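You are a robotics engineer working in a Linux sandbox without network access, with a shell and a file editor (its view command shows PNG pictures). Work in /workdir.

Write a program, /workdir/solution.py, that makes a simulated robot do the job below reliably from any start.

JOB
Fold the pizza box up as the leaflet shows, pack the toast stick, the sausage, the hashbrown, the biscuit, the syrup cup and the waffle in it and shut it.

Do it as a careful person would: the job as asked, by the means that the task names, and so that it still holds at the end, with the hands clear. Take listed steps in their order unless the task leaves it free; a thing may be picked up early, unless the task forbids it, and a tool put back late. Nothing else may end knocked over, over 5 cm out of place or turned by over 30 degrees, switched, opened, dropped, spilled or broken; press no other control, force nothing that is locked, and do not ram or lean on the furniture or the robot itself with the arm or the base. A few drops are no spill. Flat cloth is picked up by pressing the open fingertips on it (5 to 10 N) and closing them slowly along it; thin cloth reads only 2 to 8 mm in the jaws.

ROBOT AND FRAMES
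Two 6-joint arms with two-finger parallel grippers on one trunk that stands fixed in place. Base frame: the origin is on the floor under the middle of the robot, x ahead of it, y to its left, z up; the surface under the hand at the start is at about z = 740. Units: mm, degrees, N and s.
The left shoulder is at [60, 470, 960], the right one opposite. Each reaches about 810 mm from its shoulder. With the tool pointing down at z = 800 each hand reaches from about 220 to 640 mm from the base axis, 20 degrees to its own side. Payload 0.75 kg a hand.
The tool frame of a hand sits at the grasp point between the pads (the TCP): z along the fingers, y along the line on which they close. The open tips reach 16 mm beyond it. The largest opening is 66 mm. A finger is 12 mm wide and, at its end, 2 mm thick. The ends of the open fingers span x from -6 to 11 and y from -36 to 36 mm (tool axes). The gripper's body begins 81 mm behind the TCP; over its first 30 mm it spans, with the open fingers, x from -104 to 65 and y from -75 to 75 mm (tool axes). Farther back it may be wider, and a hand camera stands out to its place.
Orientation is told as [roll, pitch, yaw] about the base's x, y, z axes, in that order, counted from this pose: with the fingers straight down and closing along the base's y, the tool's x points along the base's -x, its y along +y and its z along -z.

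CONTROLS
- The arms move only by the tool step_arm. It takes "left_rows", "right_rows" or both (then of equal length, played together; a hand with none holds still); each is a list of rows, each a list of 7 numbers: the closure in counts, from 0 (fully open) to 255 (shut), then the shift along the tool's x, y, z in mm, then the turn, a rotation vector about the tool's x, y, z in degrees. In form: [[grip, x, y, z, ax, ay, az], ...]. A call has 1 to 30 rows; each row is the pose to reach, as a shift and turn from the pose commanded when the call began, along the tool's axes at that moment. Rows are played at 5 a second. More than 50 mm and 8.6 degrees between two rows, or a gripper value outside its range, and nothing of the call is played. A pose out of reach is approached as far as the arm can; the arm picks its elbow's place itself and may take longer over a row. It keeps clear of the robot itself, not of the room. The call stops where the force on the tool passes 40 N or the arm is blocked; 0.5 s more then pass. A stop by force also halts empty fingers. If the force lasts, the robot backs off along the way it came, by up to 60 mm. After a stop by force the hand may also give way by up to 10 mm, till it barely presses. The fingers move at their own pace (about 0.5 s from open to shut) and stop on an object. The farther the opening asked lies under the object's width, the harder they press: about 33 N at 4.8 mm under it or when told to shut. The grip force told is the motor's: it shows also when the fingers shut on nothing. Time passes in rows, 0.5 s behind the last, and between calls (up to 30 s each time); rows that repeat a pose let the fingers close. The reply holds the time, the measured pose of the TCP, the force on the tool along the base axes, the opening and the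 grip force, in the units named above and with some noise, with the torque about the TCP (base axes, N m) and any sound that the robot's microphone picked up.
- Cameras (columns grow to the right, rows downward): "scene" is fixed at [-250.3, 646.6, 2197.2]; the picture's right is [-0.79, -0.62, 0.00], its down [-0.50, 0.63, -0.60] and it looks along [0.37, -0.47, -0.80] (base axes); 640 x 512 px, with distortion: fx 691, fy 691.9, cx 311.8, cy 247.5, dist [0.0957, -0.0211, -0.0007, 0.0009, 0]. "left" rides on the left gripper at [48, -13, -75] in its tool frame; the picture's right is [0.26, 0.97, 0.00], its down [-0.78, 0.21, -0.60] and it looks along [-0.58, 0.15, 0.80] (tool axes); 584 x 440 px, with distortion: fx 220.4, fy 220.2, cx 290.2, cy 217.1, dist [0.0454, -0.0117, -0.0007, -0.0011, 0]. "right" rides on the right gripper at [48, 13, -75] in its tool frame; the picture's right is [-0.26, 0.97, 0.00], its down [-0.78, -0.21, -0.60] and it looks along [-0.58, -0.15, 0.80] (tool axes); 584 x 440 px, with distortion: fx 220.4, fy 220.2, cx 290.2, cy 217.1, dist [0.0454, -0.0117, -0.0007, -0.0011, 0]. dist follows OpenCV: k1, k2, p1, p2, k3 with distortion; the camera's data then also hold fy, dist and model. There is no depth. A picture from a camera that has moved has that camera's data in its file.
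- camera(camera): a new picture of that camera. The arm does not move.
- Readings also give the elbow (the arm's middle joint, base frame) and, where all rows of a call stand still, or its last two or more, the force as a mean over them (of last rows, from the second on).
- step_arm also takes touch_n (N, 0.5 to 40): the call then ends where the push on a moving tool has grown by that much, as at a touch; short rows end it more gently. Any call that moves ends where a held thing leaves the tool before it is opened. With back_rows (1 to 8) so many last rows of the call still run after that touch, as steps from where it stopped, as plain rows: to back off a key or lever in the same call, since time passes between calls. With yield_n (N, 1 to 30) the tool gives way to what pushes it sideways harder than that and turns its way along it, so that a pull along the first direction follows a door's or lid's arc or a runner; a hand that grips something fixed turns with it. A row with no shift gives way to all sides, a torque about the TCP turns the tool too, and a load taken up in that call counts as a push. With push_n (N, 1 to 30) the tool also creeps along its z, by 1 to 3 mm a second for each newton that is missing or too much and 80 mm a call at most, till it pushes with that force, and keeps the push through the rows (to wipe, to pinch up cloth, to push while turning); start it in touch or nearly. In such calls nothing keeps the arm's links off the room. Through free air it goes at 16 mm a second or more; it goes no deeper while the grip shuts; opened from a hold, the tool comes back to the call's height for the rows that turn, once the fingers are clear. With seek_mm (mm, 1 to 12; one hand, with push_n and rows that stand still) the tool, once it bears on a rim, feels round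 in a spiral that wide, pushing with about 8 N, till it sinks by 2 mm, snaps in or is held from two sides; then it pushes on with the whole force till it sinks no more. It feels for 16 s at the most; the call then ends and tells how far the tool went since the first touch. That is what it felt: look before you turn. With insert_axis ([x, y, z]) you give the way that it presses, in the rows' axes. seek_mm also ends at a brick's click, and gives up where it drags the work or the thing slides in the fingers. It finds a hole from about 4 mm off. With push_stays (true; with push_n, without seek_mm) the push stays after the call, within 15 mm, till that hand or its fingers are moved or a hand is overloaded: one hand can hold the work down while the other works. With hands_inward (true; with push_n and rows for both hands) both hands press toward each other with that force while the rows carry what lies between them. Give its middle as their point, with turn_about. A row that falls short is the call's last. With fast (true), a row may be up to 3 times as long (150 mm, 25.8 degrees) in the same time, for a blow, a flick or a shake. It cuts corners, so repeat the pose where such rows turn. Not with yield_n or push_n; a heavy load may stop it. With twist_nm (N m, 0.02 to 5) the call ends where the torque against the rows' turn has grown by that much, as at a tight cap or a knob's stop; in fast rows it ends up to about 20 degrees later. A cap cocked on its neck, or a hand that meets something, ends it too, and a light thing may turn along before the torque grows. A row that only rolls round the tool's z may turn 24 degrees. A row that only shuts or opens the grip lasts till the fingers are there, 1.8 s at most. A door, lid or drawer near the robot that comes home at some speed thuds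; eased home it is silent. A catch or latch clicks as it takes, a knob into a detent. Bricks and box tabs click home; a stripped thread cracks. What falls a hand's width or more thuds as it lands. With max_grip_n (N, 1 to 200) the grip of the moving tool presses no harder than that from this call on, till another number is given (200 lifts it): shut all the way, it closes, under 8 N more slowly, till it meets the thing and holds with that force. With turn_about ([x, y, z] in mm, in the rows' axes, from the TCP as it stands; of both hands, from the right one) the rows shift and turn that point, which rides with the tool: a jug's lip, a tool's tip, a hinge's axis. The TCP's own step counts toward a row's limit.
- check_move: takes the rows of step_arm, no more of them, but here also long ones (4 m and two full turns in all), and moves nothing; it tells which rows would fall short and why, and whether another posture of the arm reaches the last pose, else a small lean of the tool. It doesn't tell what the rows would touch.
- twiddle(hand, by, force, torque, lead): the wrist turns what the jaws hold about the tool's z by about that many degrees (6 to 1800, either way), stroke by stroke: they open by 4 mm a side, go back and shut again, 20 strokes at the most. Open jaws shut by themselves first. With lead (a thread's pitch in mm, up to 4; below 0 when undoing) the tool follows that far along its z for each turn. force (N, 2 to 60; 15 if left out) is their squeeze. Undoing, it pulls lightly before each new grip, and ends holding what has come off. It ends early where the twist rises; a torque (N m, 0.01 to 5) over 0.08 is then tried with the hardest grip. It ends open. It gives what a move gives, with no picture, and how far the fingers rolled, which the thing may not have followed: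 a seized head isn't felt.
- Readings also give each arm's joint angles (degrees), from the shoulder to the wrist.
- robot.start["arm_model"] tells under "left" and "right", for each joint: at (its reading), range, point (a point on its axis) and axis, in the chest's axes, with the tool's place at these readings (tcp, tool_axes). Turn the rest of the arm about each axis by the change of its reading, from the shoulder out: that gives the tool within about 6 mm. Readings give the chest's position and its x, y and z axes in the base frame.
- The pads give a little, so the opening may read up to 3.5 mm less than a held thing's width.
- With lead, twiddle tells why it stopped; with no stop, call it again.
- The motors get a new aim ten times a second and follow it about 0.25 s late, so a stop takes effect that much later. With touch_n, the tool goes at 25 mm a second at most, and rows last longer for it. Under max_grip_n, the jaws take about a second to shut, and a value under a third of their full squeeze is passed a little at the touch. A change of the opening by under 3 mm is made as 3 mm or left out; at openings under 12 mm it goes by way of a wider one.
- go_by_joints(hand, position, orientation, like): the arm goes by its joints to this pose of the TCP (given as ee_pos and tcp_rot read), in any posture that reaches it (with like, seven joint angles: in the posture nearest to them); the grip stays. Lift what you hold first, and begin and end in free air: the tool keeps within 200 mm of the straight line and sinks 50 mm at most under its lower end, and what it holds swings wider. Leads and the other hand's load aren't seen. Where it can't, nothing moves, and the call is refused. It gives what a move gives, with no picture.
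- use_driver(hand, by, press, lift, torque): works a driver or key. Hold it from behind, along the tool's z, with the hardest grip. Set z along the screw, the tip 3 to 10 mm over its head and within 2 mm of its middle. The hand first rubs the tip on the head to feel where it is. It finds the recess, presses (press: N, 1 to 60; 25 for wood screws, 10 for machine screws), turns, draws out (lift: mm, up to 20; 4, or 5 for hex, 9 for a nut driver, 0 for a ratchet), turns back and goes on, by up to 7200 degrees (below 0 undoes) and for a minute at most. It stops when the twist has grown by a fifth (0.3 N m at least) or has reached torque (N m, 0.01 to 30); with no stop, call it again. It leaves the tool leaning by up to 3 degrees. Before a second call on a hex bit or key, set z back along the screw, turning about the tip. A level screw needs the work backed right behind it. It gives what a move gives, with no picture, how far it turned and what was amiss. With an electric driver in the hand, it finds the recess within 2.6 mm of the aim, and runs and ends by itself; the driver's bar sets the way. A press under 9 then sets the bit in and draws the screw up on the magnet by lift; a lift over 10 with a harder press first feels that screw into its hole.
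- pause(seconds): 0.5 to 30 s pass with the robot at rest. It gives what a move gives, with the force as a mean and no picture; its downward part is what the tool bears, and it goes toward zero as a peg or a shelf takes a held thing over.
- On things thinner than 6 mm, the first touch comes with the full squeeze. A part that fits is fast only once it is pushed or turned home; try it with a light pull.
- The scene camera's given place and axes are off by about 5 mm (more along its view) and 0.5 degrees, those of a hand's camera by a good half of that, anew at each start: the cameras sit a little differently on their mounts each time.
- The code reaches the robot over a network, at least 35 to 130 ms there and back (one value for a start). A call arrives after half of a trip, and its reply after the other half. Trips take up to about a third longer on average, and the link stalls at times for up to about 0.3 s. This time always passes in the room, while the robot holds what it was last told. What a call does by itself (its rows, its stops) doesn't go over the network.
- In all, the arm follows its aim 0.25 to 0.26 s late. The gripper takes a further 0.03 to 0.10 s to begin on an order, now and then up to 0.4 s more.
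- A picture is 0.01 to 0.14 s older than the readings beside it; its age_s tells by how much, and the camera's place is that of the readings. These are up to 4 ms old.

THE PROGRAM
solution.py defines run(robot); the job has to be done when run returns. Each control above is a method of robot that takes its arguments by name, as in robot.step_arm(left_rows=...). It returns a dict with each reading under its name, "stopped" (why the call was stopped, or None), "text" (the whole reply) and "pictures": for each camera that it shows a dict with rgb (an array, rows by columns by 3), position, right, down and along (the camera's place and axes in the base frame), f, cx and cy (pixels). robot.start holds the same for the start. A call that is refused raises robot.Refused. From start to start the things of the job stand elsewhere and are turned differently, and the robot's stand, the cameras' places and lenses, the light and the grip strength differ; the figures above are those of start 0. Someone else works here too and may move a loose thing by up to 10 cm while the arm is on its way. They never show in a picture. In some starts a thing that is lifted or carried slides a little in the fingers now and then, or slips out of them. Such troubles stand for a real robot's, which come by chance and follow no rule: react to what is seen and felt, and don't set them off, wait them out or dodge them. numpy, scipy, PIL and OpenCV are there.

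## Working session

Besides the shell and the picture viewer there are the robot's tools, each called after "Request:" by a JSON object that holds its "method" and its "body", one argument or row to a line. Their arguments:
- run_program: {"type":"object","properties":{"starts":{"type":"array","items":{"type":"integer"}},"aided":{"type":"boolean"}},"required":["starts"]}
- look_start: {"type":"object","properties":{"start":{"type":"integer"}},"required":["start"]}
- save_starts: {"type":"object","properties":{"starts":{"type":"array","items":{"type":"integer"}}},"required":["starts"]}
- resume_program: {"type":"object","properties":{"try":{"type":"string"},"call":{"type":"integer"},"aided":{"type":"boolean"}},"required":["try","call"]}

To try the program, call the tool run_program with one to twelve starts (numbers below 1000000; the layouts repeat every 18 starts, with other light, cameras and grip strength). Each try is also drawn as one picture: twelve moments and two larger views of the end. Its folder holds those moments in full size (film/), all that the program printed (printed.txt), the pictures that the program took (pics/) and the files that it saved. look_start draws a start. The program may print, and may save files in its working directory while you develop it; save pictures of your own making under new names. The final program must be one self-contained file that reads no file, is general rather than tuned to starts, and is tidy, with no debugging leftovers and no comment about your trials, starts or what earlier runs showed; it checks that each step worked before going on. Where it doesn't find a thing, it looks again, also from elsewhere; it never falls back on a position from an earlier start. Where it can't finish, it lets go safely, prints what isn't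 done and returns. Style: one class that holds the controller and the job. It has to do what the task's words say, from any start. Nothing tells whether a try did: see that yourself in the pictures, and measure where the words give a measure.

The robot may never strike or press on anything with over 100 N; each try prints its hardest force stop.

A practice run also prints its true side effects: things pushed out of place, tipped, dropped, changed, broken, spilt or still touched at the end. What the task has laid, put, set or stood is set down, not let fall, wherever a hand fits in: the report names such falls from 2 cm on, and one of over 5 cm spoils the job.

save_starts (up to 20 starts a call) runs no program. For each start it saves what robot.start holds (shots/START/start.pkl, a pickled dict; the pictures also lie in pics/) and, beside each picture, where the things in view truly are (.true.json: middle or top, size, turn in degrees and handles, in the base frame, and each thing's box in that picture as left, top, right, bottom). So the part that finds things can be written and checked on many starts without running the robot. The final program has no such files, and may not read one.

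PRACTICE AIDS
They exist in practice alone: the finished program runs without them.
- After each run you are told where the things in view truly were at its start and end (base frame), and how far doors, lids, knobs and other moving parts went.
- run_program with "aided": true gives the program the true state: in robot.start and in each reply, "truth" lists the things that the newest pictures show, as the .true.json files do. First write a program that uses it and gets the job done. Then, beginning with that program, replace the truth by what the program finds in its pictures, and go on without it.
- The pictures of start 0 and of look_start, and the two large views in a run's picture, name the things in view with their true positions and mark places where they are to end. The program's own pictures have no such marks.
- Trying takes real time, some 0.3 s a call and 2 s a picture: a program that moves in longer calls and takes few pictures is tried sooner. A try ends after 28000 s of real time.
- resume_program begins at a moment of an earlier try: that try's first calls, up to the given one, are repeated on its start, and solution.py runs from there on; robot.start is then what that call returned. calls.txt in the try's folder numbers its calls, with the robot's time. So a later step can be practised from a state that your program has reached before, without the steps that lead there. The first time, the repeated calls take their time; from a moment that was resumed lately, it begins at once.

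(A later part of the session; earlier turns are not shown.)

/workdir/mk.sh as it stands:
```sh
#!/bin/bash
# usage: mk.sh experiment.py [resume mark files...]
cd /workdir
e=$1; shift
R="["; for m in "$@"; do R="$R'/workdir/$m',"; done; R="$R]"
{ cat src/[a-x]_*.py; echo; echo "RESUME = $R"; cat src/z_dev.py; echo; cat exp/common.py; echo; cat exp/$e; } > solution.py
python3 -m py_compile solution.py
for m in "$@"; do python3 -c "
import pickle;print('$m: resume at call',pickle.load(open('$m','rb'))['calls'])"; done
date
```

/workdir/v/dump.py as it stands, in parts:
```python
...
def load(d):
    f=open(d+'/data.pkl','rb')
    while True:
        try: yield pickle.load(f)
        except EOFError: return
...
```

```bash
cd /workdir && cat src/b_motion.py
```

```text
class PizzaBoxJob:
    """The arms' controller, the estimator of arms and box, and the job."""

    def __init__(self, robot):
        self.robot = robot
        self.reading = robot.start
        self.state = np.zeros(STATE_SIZE)
        spread = np.full(STATE_SIZE, 1e-3)
        for hand in HANDS:
            spread[JOINTS[hand]] = [0.7, 0.6, 0.6, 2.2, 2.2, 2.5]
            spread[MOUNT[hand]] = 0.35
        spread[SCENE] = [6, 6, 8, 0.5, 0.5, 0.5]
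        self.covariance = np.diag(spread ** 2)
        self.camera_shift = {hand: np.zeros(3) for hand in HANDS}
        self.command = {}
        self.aim = {}
        self.trend = {hand: np.zeros(6) for hand in HANDS}
        self.trim = {hand: np.zeros(6) for hand in HANDS}
        self.effort = {hand: np.zeros(6) for hand in HANDS}
        self.width = {hand: OPEN for hand in HANDS}
        self.force = {hand: np.zeros(3) for hand in HANDS}
        self.load = {hand: np.zeros(3) for hand in HANDS}
        self.squeeze = 200.0
        self.carrying = False
        self.clicks = 0
        self.room = self.support = None
        self.wood = {}  # for each camera, the colour of the table
        self.things = {}  # for the board and each food: x, y, the height it lies at, and its turn

    # ------------------------------------------------------------------ the arms

    def call(self, control, **arguments):
        reply = getattr(self.robot, control)(**arguments)
        if "left_ee_pos" in reply:
            self.reading = reply
        self.clicks += reply["text"].count("click")
        return reply

    def read_pose(self, hand):
        tool = from_rpy(self.reading[hand + "_tcp_rot"])
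        return vec(*self.reading[hand + "_ee_pos"]) + tool @ TIP, tool

    def read_joints(self, hand):
        rough = np.delete(vec(*self.reading[hand + "_joint angles"]), 2)
        fine = inverse(hand, *self.read_pose(hand), like=rough)
        return rough if fine is None else fine

    def joints(self, hand):
        """The true joint angles, as far as they are known."""
        return self.read_joints(hand) + self.state[JOINTS[hand]]

    def pose(self, hand):
        return forward(hand, self.joints(hand))

    def leeway(self, hand, q):
        """How far each joint is from its limits; below zero for a pose that is out of reach."""
        if q is None:
            return -np.ones(6)
        read = q - self.state[JOINTS[hand]]
        return np.minimum(read - JOINT_LOW, JOINT_HIGH - read)

    def reaches(self, hand, tip, tool, margin=4.0):
        return self.leeway(hand, inverse(hand, tip, tool)).min() > margin

    def order(self, hand, tip, tool):
        """Commands a pose outright; rows count from the commanded pose, which a stop leaves unknown for both hands."""
        self.command[hand] = tip, tool
        self.call("go_by_joints", hand=hand, position=list(map(float, tip - tool @ TIP)),
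                  orientation=list(map(float, to_rpy(tool))))

    def anchor(self, hand):
        self.aim[hand], self.force[hand], self.effort[hand] = self.joints(hand), np.zeros(3), np.zeros(6)
        self.order(hand, *self.read_pose(hand))

    def motor_pose(self, hand, q, force, trend):
        """The pose to command so that the soft joints, moving with that trend, are at q and exert the force."""
        elbow, wrist, tip, _, axes = links(hand, q)
        reach = np.hypot(*(wrist - SHOULDER[hand])[:2])
        sag = vec(0, 0.0024 * reach, 0.37, 0, 0, 0)
        friction = vec(0.15, 0.15 + 0.0014 * reach, 0.48, 0.2, 0.27, 0.17)
        pivots = np.array([SHOULDER[hand]] * 2 + [elbow] + [wrist] * 3)
        torque = np.cross(axes, tip - pivots) @ force / 1000
        lead = friction * trend - sag + torque / STIFFNESS + self.trim[hand] + self.effort[hand]
        return forward(hand, q - self.state[JOINTS[hand]] + lead)

    def play(self, tracks, trend=None):
        """Plays, for each hand, a list of (joint angles, opening, force), one entry a row.

        The lead that overcomes the joints' friction is taken back at the end: a joint that rests has none.
        """
        count = max(len(track) for track in tracks.values()) + 2
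        poses = {}
        for hand, track in tracks.items():
            poses[hand] = []
            for k, (q, width, force) in enumerate(track + track[-1:] * (count - len(track))):
                if k < len(track):
                    self.trend[hand] = np.clip((q - self.aim[hand]) / 0.04, -1, 1) if trend is None else trend
                self.aim[hand], self.width[hand], self.force[hand] = q, width, force
                poses[hand].append((*self.motor_pose(hand, q, force, self.trend[hand] * (k <= len(track))), width))
        rows = [{hand: poses[hand][i] for hand in tracks} for i in range(count)]
        while rows:
            batch, last = [], self.command
            while rows and len(batch) < 30:
                now = rows[0]
                parts = 1 + int(max(max(np.linalg.norm(now[h][0] - last[h][0]) / 47,
                                        np.linalg.norm(turn_of(last[h][1].T @ now[h][1])) / 8.4) for h in tracks))
                last = {h: (*self.between(last[h], now[h], 1 / parts), now[h][2]) for h in tracks}
                if any(np.linalg.norm(turn_of(self.command[h][1].T @ last[h][1])) > 150 for h in tracks):
                    break
                batch.append(last)
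                rows = rows[parts == 1:]
            rows = batch[self.send(batch):] + rows

    def send(self, batch):
        """Sends one call's rows; tells how many of them were played."""
        arguments = {}
        for hand in batch[0]:
            tip, tool = self.command[hand]
            arguments[hand + "_rows"] = [
                [float(np.clip(255 * (1 - width / OPEN), 0, 255)),
                 *map(float, (p - r @ TIP - tip + tool @ TIP) @ tool), *map(float, turn_of(tool.T @ r))]
                for p, r, width in (row[hand] for row in batch)]
        reply = self.call("step_arm", max_grip_n=self.squeeze, **arguments)
        stop, played = reply["stopped"] or "", len(batch)
        if "left the tool" in stop and not self.carrying:
            played = int(re.search(r"row (\d+)", stop).group(1))
        elif stop or "out of reach" in reply["text"]:
            for hand in HANDS:
                self.anchor(hand)
            raise Failed("the arm stopped short: " + (stop or "out of reach"))
        self.command.update({hand: pose[:2] for hand, pose in batch[played - 1].items()})
        if stop:
            for hand in HANDS:
                self.order(hand, *self.command[hand])
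        return played

    @staticmethod
    def between(a, b, share):
        return a[0] + (b[0] - a[0]) * share, a[1] @ turn(turn_of(a[1].T @ b[1]) * share)

    def track(self, hand, waypoints, speed, start=None, least=1):
        """Rows along straight lines through waypoints: (tip, tool[, opening[, force]])."""
        q, width, force = start or (self.aim[hand], self.width[hand], self.force[hand])
        here = forward(hand, q)
        rows = []
        for tip, tool, *rest in waypoints:
            new_width = rest[0] if rest and rest[0] is not None else width
            new_force = rest[1] if len(rest) > 1 else np.zeros(3)
            count = max(least, int(np.ceil(max(np.linalg.norm(tip - here[0]) / speed,
                                               np.linalg.norm(turn_of(here[1].T @ tool)) / 7.5))))
            for k in range(1, count + 1):
                q = inverse(hand, *self.between(here, (tip, tool), k / count), like=q)
                if self.leeway(hand, q).min() < 0:
                    raise Failed(f"the {hand} hand can't reach {np.round(tip)}")
                rows.append((q, width + (new_width - width) * k / count, force + (new_force - force) * k / count))
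            here, width, force = (tip, tool), new_width, new_force
        return rows

    def move(self, hand, *waypoints, speed=35.0):
        self.play({hand: self.track(hand, waypoints, speed)})

    def settle(self, hand, tolerance=1.2, tries=4):
        """In free air, trims the command till the tip rests where it was aimed."""
        for _ in range(tries):
            if np.linalg.norm(self.pose(hand)[0] - forward(hand, self.aim[hand])[0]) < tolerance:
                break
            error = self.aim[hand] - self.joints(hand)
            away = np.abs(error) > [0.05, 0.07, 0.08, 0.2, 0.15, 0.3]
            onward = away & (np.sign(error) * self.trend[hand] > 0.9)
            self.trim[hand] += np.clip(error, -1, 1) * np.where(onward, 0.9, 0.4 * away)
            self.play({hand: [(self.aim[hand], self.width[hand], self.force[hand])]}, np.sign(error) * away)

    def strive(self, hand):
        """Under a load, asks more of the joints that have given way; tells how far off the tip is."""
        limit = vec(3.5, 1.5, 1.2, 1.5, 1.0, 2.0)
        self.effort[hand] = np.clip(self.effort[hand] + 0.9 * (self.aim[hand] - self.joints(hand)), -limit, limit)
        return np.linalg.norm(self.pose(hand)[0] - forward(hand, self.aim[hand])[0])

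    def grip(self, hand, width, rows=1):
        self.play({hand: [(self.aim[hand], width, self.force[hand])] * rows})

    def strain(self, hand, poses, alone=False):
        """How awkward a series of poses is for the arm: near its limits, with the wrist straight, or close to the
        robot's frame or the other hand, which is parked for work done alone."""
        q, cost, other = None, 0.0, HANDS[hand == "left"]
        other = hull(*((PARKED[other], DOWN) if alone else self.pose(other)))
        for tip, tool, *_ in poses:
            q = inverse(hand, tip, tool, like=q)
            room = self.leeway(hand, q)
            if room.min() < 4:
                return np.inf
            balls = hull(tip, tool)
            gap = (np.linalg.norm(balls[:, None] - other, axis=2) - HULL[:, 3] - HULL[:, 3:]).min()
            cost = max(cost, excess(20 - room).sum() + 2 * excess(20 - abs(q[4])) + 2 * excess(20 - gap)
                       + excess(BEAM - (balls[:, 0] - HULL[:, 3]).min()))
        return cost + abs(inverse(hand, *poses[0][:2])[5] - self.aim[hand][5]) / 60

    def crossing(self, hand, start, goal, height, arch):
        """Joint angles from one posture to another, with the tip at least that high and in an arch above that."""
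        way = [forward(hand, start + (goal - start) * k / 20) for k in range(21)]
        count = 1 + int(arch / 25 + 20 * max(
            max(np.linalg.norm(b[0] - a[0]) / 42, np.linalg.norm(turn_of(a[1].T @ b[1])) / 7.5) for a, b in zip(way, way[1:])))
        path = []
        for share in np.linspace(0, 1, count + 1)[1:-1]:
            q = start + (goal - start) * share
            _, wrist, place, axes, _ = links(hand, q)
            lift = excess(height - place[2]) + arch * np.sqrt(np.sin(np.pi * share))
            radial = (wrist - SHOULDER[hand]) * [1, 1, 0]
            reach = np.sqrt(excess(max(np.linalg.norm(wrist - SHOULDER[hand]), 575) ** 2
                                   - (wrist[2] + lift - SHOULDER[hand][2]) ** 2))
            lifted = inverse(hand, place + Z * lift - unit(radial) * excess(np.linalg.norm(radial) - reach), axes, like=q)
            path.append(lifted if self.leeway(hand, lifted).min() > 0 else q)
        return path + [goal]

    def travel(self, hand, tip, tool, width=None, height=TABLE + 110):
        """Goes up to a height, over by the joints (in an arch where the lid is in the way) and straight down to a pose."""
        here, axes = forward(hand, self.aim[hand])
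        self.effort[hand] = np.zeros(6)
        width = self.width[hand] if width is None else width
        rows = self.track(hand, [(here + Z * max(height - here[2], 0), axes)], 45) if here[2] < height - 5 else []
        start, opening = (rows[-1][0] if rows else self.aim[hand]), self.width[hand]
        above = tip + Z * max(height - tip[2], 0)
        goal = inverse(hand, above, tool)
        if self.leeway(hand, goal).min() < 0:
            raise Failed(f"the {hand} hand can't reach {np.round(tip)}")
        lid = self.solids(family("lid"))
        path = max((self.crossing(hand, start, goal, min(height, above[2]), arch)
                    for arch in ((0, 70, 140, 210) if self.state[FOLD["back"]] > 15 else (0,))),
                   key=lambda path: round(min(25, *(clearance(*arm_balls(hand, q, OPEN), lid) for q in path)) / 4))
        rows += [(q, opening + (width - opening) * (k + 1) / len(path), np.zeros(3)) for k, q in enumerate(path)]
        self.play({hand: rows + self.track(hand, [(tip, tool, width)], 30, start=rows[-1])})

    def regulate(self, hand, force, most=9.0):
        """Trims what is asked of the joints toward that force on the world; tells how much push is missing."""
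        miss = vec(*self.reading[hand + "_contact_force"]) + force
        miss[:2] -= np.clip(miss[:2], -1.5, 1.5)
        self.force[hand] = self.force[hand] + np.clip(miss * [0.5, 0.5, 0.8], -most, most)
        return -miss[2]

    def bear(self, hand, waypoints, force, speed=7.0, rows=14):
        """Goes through waypoints while the fingertips bear on the card, in the end with that force."""
        track = self.track(hand, waypoints, speed)
        rise = (force - self.load[hand]) / len(track)
        for k in range(0, len(track), rows):
            part = track[k:k + rows]
            self.play({hand: [(q, width, self.force[hand] + rise * (i + 1)) for i, (q, width, _) in enumerate(part)]})
            self.load[hand] = self.load[hand] + rise * len(part)
            self.regulate(hand, self.load[hand], 4.0)

    def press(self, hand, pose, push):
        """Comes down to a pose and presses till the force is there."""
        self.load[hand] = -Z * push
        track = self.track(hand, [pose], 6)
        self.play({hand: track + [(*track[-1][:2], -Z * push * share) for share in (0, 0.5, 1)]})
        for _ in range(6):
            if abs(self.regulate(hand, -Z * push)) < 3.5:
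                return
            self.grip(hand, self.width[hand])
        raise Failed(f"the {hand} hand finds nothing to press on")
```

```bash
cd /workdir && ./mk.sh e22.py runs/061_start12/mark_end.pkl
```

```text
runs/061_start12/mark_end.pkl: resume at call 628
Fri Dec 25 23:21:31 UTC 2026
```

Request:
{"method": "resume_program", "body": {
  "try": "061_start12",
  "call": 628,
  "aided": true
}}

```text
start 12: the program ran to its end; ended at 1624 s after 109 calls; force stops 0; side effects: none; picture: runs/073_start12/film.png
truly, at the start (base frame, mm): pizza box middle [543.0, -251.0, 741.0], turned -175.0 degrees; toast stick middle [453.0, 91.0, 762.0], turned -35.0 degrees; pizza box inside top [543.0, -253.0, 743.0], turned -175.0 degrees; sausage middle [481.0, 145.0, 762.0], turned -40.0 degrees; hashbrown middle [501.0, 230.0, 760.0], turned 51.0 degrees; biscuit middle [573.0, 176.0, 764.0], turned -37.0 degrees; syrup cup middle [558.0, 306.0, 763.0], turned -37.0 degrees; waffle middle [625.0, 246.0, 760.0], turned -34.0 degrees; pizza box right front ear middle [410.0, -134.0, 741.0], turned to -0.0 degrees (shut 90.0, open 0.0); serving board middle [522.0, 183.0, 746.0], turned -37.0 degrees; pizza box inner wall middle [528.0, -64.0, 741.0], turned to -0.0 degrees (shut 90.0, open 0.0); pizza box wall top middle [531.0, -94.0, 741.0], turned to -0.0 degrees (shut 90.0, open 0.0); pizza box front wall middle [533.0, -123.0, 741.0], turned to -0.0 degrees (shut 90.0, open 0.0); pizza box right side middle [420.0, -261.0, 741.0], turned to 0.0 degrees (shut 90.0, open 0.0); pizza box left front ear middle [656.0, -114.0, 741.0], turned to -0.0 degrees (shut 90.0, open 0.0); pizza box right back ear middle [431.0, -388.0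, 741.0], turned to 0.0 degrees (shut 90.0, open 0.0)
truly, at the end (base frame, mm): pizza box middle [373.0, -68.0, 741.0], turned 178.0 degrees; toast stick middle [454.0, 93.0, 762.0], turned -35.0 degrees; sausage middle [482.0, 147.0, 762.0], turned -40.0 degrees; hashbrown middle [502.0, 232.0, 760.0], turned 51.0 degrees; biscuit middle [574.0, 178.0, 764.0], turned -37.0 degrees; syrup cup middle [559.0, 308.0, 763.0], turned -37.0 degrees; waffle middle [626.0, 248.0, 760.0], turned -34.0 degrees
truly, parts that move: pizza box right front ear turns from 90 (shut) to 0 (open) degrees: -0 at the start, -0 to -0 on the way, -0 at the end; pizza box inner wall turns from 90 (shut) to 0 (open) degrees: -0 at the start, -0 to 93.8 on the way, 93.8 at the end; pizza box wall top turns from 90 (shut) to 0 (open) degrees: -0 at the start, -0 to 86 on the way, 85.4 at the end; pizza box front wall turns from 90 (shut) to 0 (open) degrees: -0 at the start, -0 to 89.5 on the way, 89.5 at the end; pizza box right side turns from 90 (shut) to 0 (open) degrees: 0 at the start, 0 to 89 on the way, 89 at the end; pizza box left front ear turns from 90 (shut) to 0 (open) degrees: -0 at the start, -0 to -0 on the way, -0 at the end; pizza box right back ear turns from 90 (shut) to 0 (open) degrees: 0 at the start, 0 to 94.4 on the way, 92.1 at the end; pizza box left back ear turns from 90 (shut) to 0 (open) degrees: 73.7 at the start, 73.6 to 93.5 on the way, 91.5 at the end
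```

```bash
cd /workdir && cat lg2.sh && ./lg2.sh 073_start12 690 | cut -c1-260 && ls runs/073_start12 | tail -40 | tr '\n' ' '
```

```text
#!/bin/bash
# lg2.sh rundir from [to] [drop-pattern] [width]
grep -v '^ ' /workdir/runs/$1/log.txt | awk -F'[[ ]' -v a=${2:-0} -v b=${3:-9999} '$2>=a && $2<=b' | sed -E "s/ +/ /g; s/\[ /[/g; s/ \]/]/g; s/, 74[12],/,/; s/, 0\)/)/; s/the commanded pose.*//; s/^\[([0-9]+) [0-9]+s\]/\1/; s/, /,/g; s/ box / /; s/ (${4:-NBE|FBE|FW|NW|flap})=[0-9]+//g; s/ tip \[[^]]*\]//" | cut -c1-${5:-170}
grep -A40 Traceback /workdir/runs/$1/log.txt | grep -E 'line|Error|Failed' | tail -5 | cut -c1-150
690 lowered err [0.5 -2.1 0.] w 2.2 gf 14.4 F [1.7 -0.1 1.6] (398,-88,5) inner=94 top=86 front=90 near=89 lid=32 far=89
691 let go err [-0. -0.6 -0.5] w 30.4 gf 0.0 F [-0.3 -0.2 -1.3] (398,-88,5) inner=94 top=86 front=90 near=89 lid=32 far=89
692 lid free err [-0.9 -0.1 -1.] w 30.4 gf 0.0 F [0.1 -0.8 -1.5] (398,-88,5) inner=94 top=86 front=90 near=89 lid=32 far=89
694 MARK back call 694
697 look scene 230/0 d [-0.5 -4.6 -0.4] lid=29~4/nan
697 shut (array([0.,1.,0.])) [0. 1. 0.] 0 -48 60.77054032938615 0.007384546538491913 0.18596522379460528
707 behind err [0.6 -0.2 0.2] w 0.0 gf 16.7 F [-2. 0.1 0.] (388,-79,2) inner=94 top=86 front=90 lid=32 back=31
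708 push [-150.6 45.6] miss 2.2 err [1.9 -0.6 -0.7] w 0.0 gf 16.9 F [0.7 0.2 -0.1] (388,-79,2) inner=94 top=86 front=90 lid=34 back=35
709 push [-142. 53.6] miss 1.8 err [-0.3 -0.6 -1.7] w 0.0 gf 16.9 F [-2.3 -1.9 -0.4] (388,-79,2) inner=94 top=86 front=90 lid=34 back=45
710 push [-132.1 60.] miss 4.1 err [2.7 -2.3 -2.1] w 0.0 gf 17.1 F [1. -0.1 -1.1] (388,-79,2) inner=94 top=86 front=90 lid=35 back=53
711 push [-121.3 64.5] miss 3.9 err [3. -2.2 -1.3] w 0.0 gf 16.7 F [0.8 -1.8 -0.6] (388,-79,2) inner=94 top=86 front=90 lid=40 back=62
712 push [-109.8 67.] miss 4.7 err [3.9 -2.5 -0.] w 0.0 gf 16.7 F [1. -0.4 0.6] (388,-79,2) inner=94 top=86 front=90 lid=44 back=70
713 push [-98. 67.4] miss 4.6 err [3. -3.4 -0.4] w 0.0 gf 16.8 F [1.9 -0.5 1.1] (388,-79,2) inner=94 top=86 front=90 lid=48 back=79
714 push [-84. 77.] miss 2.4 err [1.8 -1.5 -0.2] w 0.0 gf 16.6 F [0.5 -0.3 -0.2] (387,-79,2) inner=94 top=86 front=90 lid=49 back=84
715 push [-57. 88.] miss 2.9 err [1.1 -2.4 -1.1] w 0.0 gf 16.2 F [-0.8 -1.8 -0.7] (387,-79,2) inner=94 top=86 front=90 lid=52 back=90
717 push [-20. 93.] miss 2.7 err [-0.3 -2.7 -0.5] w 0.0 gf 16.2 F [0.5 -0.3 0.2] (378,-70,-2) top=86 front=90 lid=61 back=91
723 tucked err [0.5 0.2 -0.8] w 0.0 gf 8.2 F [0.1 2.8 -1.1] (378,-70,-2) inner=94 top=86 front=90 lid=62 back=90
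724 push [-8. 84.] miss 4.1 err [2.9 -2.8 -0.1] w 0.0 gf 16.7 F [0.1 -3. 0.7] (378,-70,-2) inner=94 top=86 front=90 lid=70 back=91 far=89
724 guide err [-0.9 0. -2.1] w 0.0 gf 8.5 F [0.3 1.3 -1.4] (378,-70,-2) inner=94 top=86 front=90 lid=70 back=91 far=89
725 push [1. 76.] miss 5.3 err [4.3 -2.9 0.8] w 0.0 gf 16.2 F [-0.7 -1.5 0.2] (378,-70,-2) inner=94 top=86 front=90 lid=76 back=91 far=89
725 guide err [-1.5 -0.6 -2.1] w 0.0 gf 7.9 F [0.9 0.8 -0.6] (378,-70,-2) inner=94 top=86 front=90 lid=76 back=91 far=89
726 push [6. 69.] miss 7.8 err [5.3 -4.5 3.5] w 0.0 gf 16.3 F [-0.3 -4.2 3.8] (378,-69,-2) inner=94 top=86 front=90 lid=79 back=91 far=89
726 guide err [-0.8 1.8 -3.8] w 0.0 gf 8.6 F [-0.9 2.1 -1.5] (378,-69,-2) inner=94 top=86 front=90 lid=79 back=91 far=89
728 left off err [1.6 -0.6 3.4] w 0.0 gf 16.9 F [-1.4 -1.5 1.] (375,-67,-2) inner=94 top=86 front=90 lid=79 back=91 far=89
729 pressed err [0.6 1.7 1.1] w 0.0 gf 16.8 F [0.6 0.4 2.8] (375,-67,-2) inner=94 top=86 front=90 lid=89 back=90 far=89
731 eased err [-1.1 1.1 -1.1] w 0.0 gf 16.3 F [0.2 0.9 -0.4] (373,-68,-2) inner=94 top=85 front=90 lid=92 back=88 far=89
732 released err [-0.6 2.2 -1.2] w 0.0 gf 16.6 F [3.5 1.3 -0.1] (373,-68,-2) inner=94 top=85 front=90 lid=92 back=88
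733 rested err [-1.1 1.9 -1.] w 0.0 gf 16.6 F [2.4 1.3 0.] (373,-68,-2) inner=94 top=85 front=90 lid=92 back=88
737 look scene 180/0 d [-3.4 -4.4 -0.1] back=86~2/nan lid=93~3/nan
737 lid 178.91704014054642
737 MARK end call 737
calls.txt data.pkl film film.png log.txt mark_back.pkl mark_end.pkl ov_0633_look.png ov_0639_look.png ov_0652_right.png ov_0697_look.png ov_0720_before.png ov_0723_tucked.png ov_0727_in.png ov_0734_end.png ov_0737_look.png pics printed.txt shot0631.pkl shot0633.pkl shot0639.pkl shot0652.pkl shot0697.pkl shot0720.pkl shot0723.pkl shot0727.pkl shot0734.pkl shot0737.pkl solution.py 
```

View /workdir/runs/073_start12/film.png

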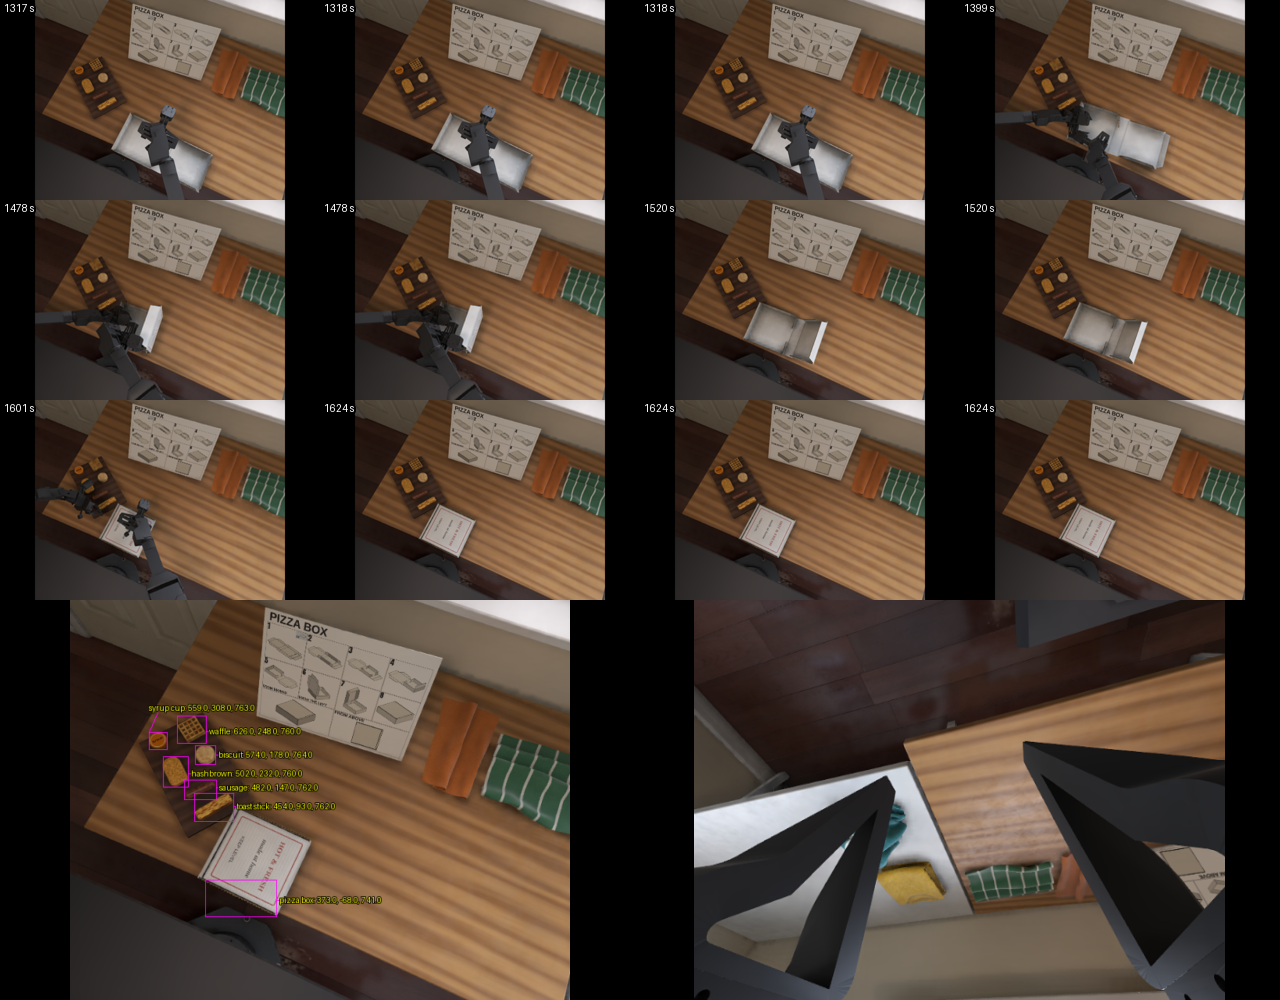

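```bash
cd /workdir && python3 -c "
import cv2,numpy as np,pickle
ims=[pickle.load(open(f'runs/073_start12/shot{n}.pkl','rb'))[0]['rgb'][...,::-1] for n in ('0720','0723','0727','0734')]
cv2.imwrite('v/a.png',np.vstack([np.hstack(ims[:2]),np.hstack(ims[2:])]))
t=pickle.load(open('runs/073_start12/shot0734.pkl','rb'))[4]
for k,v in t.items():
  if 'pizza' in k: print(k,v.get('now'),v['call'])
"; grep -E "^\[7(0[7-9]|1|2|3)" runs/073_start12/log.txt | grep -oE "^\[[0-9]+|(flap|FW|NW|NBE|FBE)=[0-9]+" | tr '\n' ' '
```

```text
pizza box None 734
pizza box inside None 734
pizza box right front ear 89.6 625
pizza box inner wall 93.8 734
pizza box wall top 85.4 734
pizza box front wall 89.5 734
pizza box right side 89.0 704
pizza box left front ear 89.6 626
pizza box right back ear 94.4 716
pizza box lid 91.7 734
pizza box lid flap 88.1 734
pizza box right lid wing 92.5 720
pizza box left lid wing 101.1 734
pizza box back wall 87.9 734
pizza box left back ear 91.5 734
pizza box left side 89.4 731
[707 NBE=94 FW=101 FBE=94 [708 NBE=94 FW=101 FBE=94 [709 NBE=94 FW=101 FBE=94 [710 NBE=94 FW=101 FBE=93 [711 NBE=94 FW=101 FBE=93 [712 NBE=94 FW=101 FBE=93 [713 NBE=94 FW=101 FBE=93 [714 NBE=94 FW=101 FBE=93 [715 NBE=94 FW=101 FBE=93 [717 flap=64 NW=92 FW=101 FBE=93 [723 flap=122 FW=101 FBE=93 [724 flap=127 FW=101 [724 flap=127 FW=101 [725 flap=127 FW=101 [725 flap=127 FW=101 [726 flap=125 FW=101 [726 flap=125 FW=101 [728 flap=96 FW=101 [729 flap=91 FW=101 [731 flap=88 FW=101 [732 flap=88 FW=101 FBE=92 [733 flap=88 FW=101 FBE=92 [737 [737 [737 
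```

View /workdir/v/a.png

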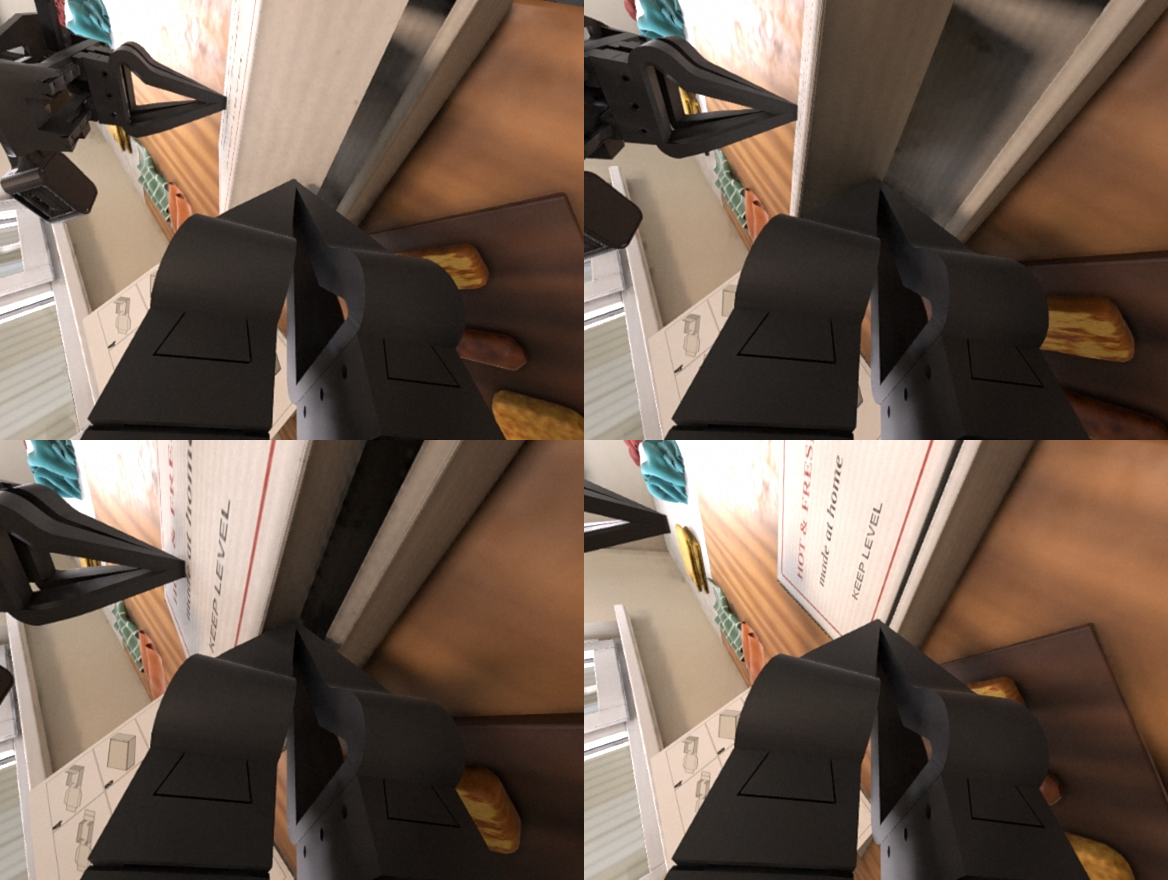

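```bash
cd /workdir && python3 -c "
import pickle
for n in ('0652','0697','0720'):
  s=pickle.load(open(f'runs/073_start12/shot{n}.pkl','rb')); t=s[4]['pizza box']; print(n,t['centre'],t['yaw'],t['call'],s[1][24:27])
"; sed -n 695,712p runs/073_start12/calls.txt | cut -c1-100; cat v/t5.py; cat src/c_wplace.py
```

```text
0652 [398.0, -89.0, 741.0] -175.0 652 [395.55677946 -97.41921814   3.76469088]
0697 [388.0, -79.0, 741.0] -178.0 697 [395.55677946 -97.41921814   3.76469088]
0720 [377.0, -70.0, 741.0] 178.0 720 [387.45155594 -83.55706031   1.57619405]
695 1514.1 s step_arm
696 1519.9 s step_arm
697 1520.0 s camera
698 1526.3 s step_arm
699 1529.2 s step_arm
700 1530.4 s step_arm
701 1531.6 s step_arm
702 1532.8 s step_arm
703 1534.4 s step_arm
704 1539.0 s step_arm
705 1542.4 s step_arm
706 1543.7 s step_arm
707 1544.8 s step_arm
708 1546.7 s step_arm
709 1548.1 s step_arm
710 1549.5 s step_arm
711 1550.9 s step_arm
712 1552.3 s step_arm
exec(open('/workdir/v/lib.py').read())
run=sys.argv[1]; t0,t1=map(float,sys.argv[2:4])
m=pickle.load(open(f'runs/{run}/mark_end.pkl','rb')); j=job_of({}); j.state=m['state']
f=open(f'runs/{run}/data.pkl','rb')
while True:
    try: r,a,cmd,aim,force,trend,st=pickle.load(f)
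    except EOFError: break
    if t0<=r['time_s']<=t1:
        j.reading=r; j.state[:12]=st; out=[f"{r['time_s']:.0f}"]
        for h in HANDS:
            p,t=j.pose(h); w=r[h+'_width']
            out+=[h[0],*(np.round(j.local(p+t[:,1]*s*w/2)) for s in ((1,-1) if h=='left' else (0,))),'F',np.round(vec(*r[h+'_contact_force'])@turn(Z*j.state[BOX][2]),1),'gf',r[h+'_gripper_force']]
        print(*out)
    # ------------------------------------------------------------------ finding the box and moving it

    def look(self, camera="right"):
        self.observe(self.shoot(camera))

    def angle(self, name):
        """A fold's angle, the inner wall's with that of the wall's top; 0 while it is in doubt."""
        share = np.isin(np.arange(STATE_SIZE), [FOLD[name], FOLD["top" if name == "inner" else name]]) * 1.0
        return share @ self.state * (share @ self.covariance @ share < 7 ** 2)

    def disturb(self, name, angle):
        """Notes that a panel is being worked on, and should end at about that angle."""
        self.state[FOLD[name]] = angle
        self.forget(FOLD[name], 15)
        if name == "inner":
            self.state[[FOLD["top"], FOLD[name]]] = angle / 2
        self.forget(BOX, [8, 8, 3])
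        for other in CREASES:
            self.forget(FOLD[other], 3 * (self.state[FOLD[other]] > 20) * (name in family(other)))

    def park(self, hand):
        if np.linalg.norm(self.pose(hand)[0] - PARKED[hand]) > 30:
            self.travel(hand, PARKED[hand], DOWN, OPEN)

    def view(self, point, heading):
        """Brings the right hand near a point of the box's frame, with its camera turned about that way."""
        tip = self.at(*point)
        radial = (tip - SHOULDER["right"]) * [1, 1, 0]
        tip += X * excess(BEAM + 115 - tip[0]) - unit(radial) * excess(np.linalg.norm(radial) - 520)
        tools = (turn(Z * (self.state[BOX][2] + heading + extra)) @ DOWN for extra in (0, 20, -20, 40, -40))
        tool = next((tool for tool in tools if self.reaches("right", tip, tool, 6)), DOWN)
        self.travel("right", tip, tool, OPEN)

    def relocate(self):
        """Finds the box anew, first near where it was and then over a wider range. The right hand's camera has the
        first look while the lid lies flat."""
        flat = self.state[FOLD["back"]] < 15
        for spread, camera in product(([12, 12, 4], [60, 60, 14]), ("right", "scene")[::1 if flat else -1]):
            self.park("left")
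            if camera == "scene":
                self.park("right")
            else:
                self.view((10, -80, 210 if flat else 260), 0)
            before = self.covariance.copy()
            self.forget(BOX, spread)
            with suppress(Failed):
                return self.look(camera)
            self.covariance = before
        raise Failed("the box can't be found")

    def best_place(self, costs, bother):
        """Among poses of the box, the one at which one of these ways of doing a step costs least.

        A cost is a function of `spot`, which tells where a point of the box lies in each pose; moving the box
        at all costs `bother`.
        Returns the pose, the side wall by which to move the box there, and the best way's index.
        """
        walls = [side for side in SIDES if self.angle(side) > 66]
        steps = np.arange(-20, 21) * 12.0
        moves = np.stack(np.meshgrid(steps, steps, np.arange(-10, 11) * 6.0 if walls else [0.0]), -1).reshape(-1, 3)
        moving = moves.any(1)

        def spot(x, y, share=1.0):
            poses = self.state[BOX] + moves * share
            cos, sin = np.cos(np.radians(poses[:, 2])), np.sin(np.radians(poses[:, 2]))
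            return poses[:, :2] + np.stack([cos * x - sin * y, sin * x + cos * y], -1)

        front = max(self.local(self.edge_points(self.state, EDGE_PLACE))[:, 1].max(), 104) + 2
        rim = np.concatenate([np.linspace(a, b, 8) for s in (1, -1) for a, b in (
            ((0, front), (s * 95, front)), ((s * 95, front), (s * 150, min(front - 45, 150))),
            ((s * 150, min(front - 45, 150)), (s * 150, -100)), ((s * 150, -100), (s * 136, -325)),
            ((s * 136, -325), (s * 40, -395)))])
        room, *midway = (np.min([on_map(self.room, spot(*point, share)) for point in rim], 0)
                         for share in (1, 0.35, 0.7))
        tightest = np.min([room, *midway], 0)
        total = (3 * moving * excess(18 - room) + 30 * excess(min(room[~moving][0] - 3, 8) - tightest)
                 + 3 * excess(60 - np.minimum(*(on_map(self.support, spot(0, y)) for y in (0, -160))))
                 + excess(110 - np.min([spot(*point)[:, 0] for point in rim[::4]], 0))
                 + 1.5 * excess(np.abs(wrap(self.state[BOX][2] + moves[:, 2] + 8)) - 52)
                 + bother * moving + 0.04 * np.linalg.norm(moves * [1, 1, 3], axis=1))
        handles = np.array([self.upright_cost(spot(SIDES[side] * 99, -30), 90) + self.upright_cost(
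            spot(SIDES[side] * 99, -30, 0), 90) for side in walls] or [0 * total])
        ways = np.array([cost(spot) for cost in costs])
        total += handles.min(0) * moving + ways.min(0)
        best = total.argmin()
        self.log("place", moves[best], round(total[best]), round(ways[:, best].min()), "now", round(total[~moving][0]), "room", round(room[best]))
        return self.state[BOX] + moves[best], walls and walls[handles[:, best].argmin()], ways[:, best].argmin()

    @staticmethod
    def upright_cost(places, span):
        """The cost of working at these places with the right hand upright, when it is that wide."""
        reach = np.linalg.norm(places - SHOULDER["right"][:2], axis=-1)
        return 2 * (excess(BEAM + span - places[:, 0]) + excess(reach - 555) + excess(250 - reach))

    def crease_cost(self, name, along, spot):
        """The cost of raising a panel there. The arm is stiffest across its own plane, and a push
        within that plane changes the force on the pin."""
        _, point, axis, _ = PANELS[name]
        origin, axis, out = point + np.abs(axis[:2]) * along, axis[:2], np.cross(Z, axis)[:2]
        radial = spot(*origin) - SHOULDER["right"][:2]
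        reach = np.linalg.norm(radial, axis=1)
        cosine = np.clip((radial * (spot(*origin + out) - spot(*origin))).sum(1) / reach, -1, 1)
        angle = np.degrees(np.arccos(cosine))
        margin = np.minimum(
            np.interp(angle, [0, 15, 30, 45, 105, 120, 135, 180], [450, 490, 525, 535, 500, 450, 410, 395]) - reach,
            reach - np.interp(angle, [0, 30, 60, 120, 180], [320, 260, 220, 230, 300]))
        nearest = np.min([spot(*origin + out * a + axis * b)[:, 0] for a, b in (
            (105, 30), (105, -30), (25, 110), (25, -110), (-150, 60), (-150, -60))], 0)
        return (22000 * np.abs(cosine) / reach + 2 * excess(20 - margin) + 2 * excess(BEAM + 5 - nearest)
                + 3 * excess(20 - on_map(self.support, spot(*origin + out * 60))))

    def make_room(self, *costs):
        """Slides the box to where one of these ways of doing a step is easiest; tells which."""
        for count in range(4):
            goal, wall, way = self.best_place(costs, 16 + 14 * count)
            if count == 3 or np.array_equal(goal, self.state[BOX]):
                return way
            if wall:
                self.shift(wall, goal)
            else:
                self.drag(goal)
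            self.relocate()

    def drag(self, goal):
        """Presses both fingertips on the middle of the flat blank and slides it to a place."""
        way = vec(*(goal - self.state[BOX])[:2], 0)
        start, tool = self.at(0, -85, CARD), self.tool(-Z, Y)
        self.travel("right", start + Z * 10, tool, OPEN)
        self.press("right", (start, tool, OPEN), 7)
        before = self.pose("right")[0]
        self.bear("right", [(start + way * 1.15, tool, OPEN)], unit(way) * 2.5 - Z * 7, speed=8, rows=7)
        self.state[BOX][:2] += 0.87 * (self.pose("right")[0] - before)[:2]
        self.move("right", (self.pose("right")[0] + Z * 10, tool), speed=5)

    def shift(self, side, goal):
        """Takes a side wall between the fingers and slides the box to a pose."""
        start = self.state[BOX].copy()

        def pose(place, height, sense, width):
            axes = turn(Z * place[2])
            return (vec(*place[:2], TABLE + height) + axes @ vec(SIDES[side] * 99, -30, 0),
                    axes @ turn(Z * 90 * sense) @ DOWN, width)

        sense = min((1, -1), key=lambda sense: self.strain("right", [pose(p, 28, sense, 0) for p in (start, goal)]))
        self.travel("right", *pose(start, 28, sense, 50))
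        self.squeeze = 200.0
        self.grip("right", 0, rows=2)
        if not 0.8 < self.opening() < 5:
            self.disturb(side, 60)
            raise Failed("the side wall isn't between the fingers")
        before = self.pose("right")
        count = 1 + int(abs(goal[2] - start[2]) / 4)
        self.move("right", *[pose(start + (goal - start) * k / count, 29, sense, 0) for k in range(1, count + 1)],
                  speed=16)
        after = self.pose("right")
        yaw = turn_of(after[1] @ before[1].T)[2]
        self.state[BOX] = [*(after[0] + turn(Z * yaw) @ (self.at(0, 0, 0) - before[0]))[:2], start[2] + yaw]
        self.grip("right", 50, rows=2)
```

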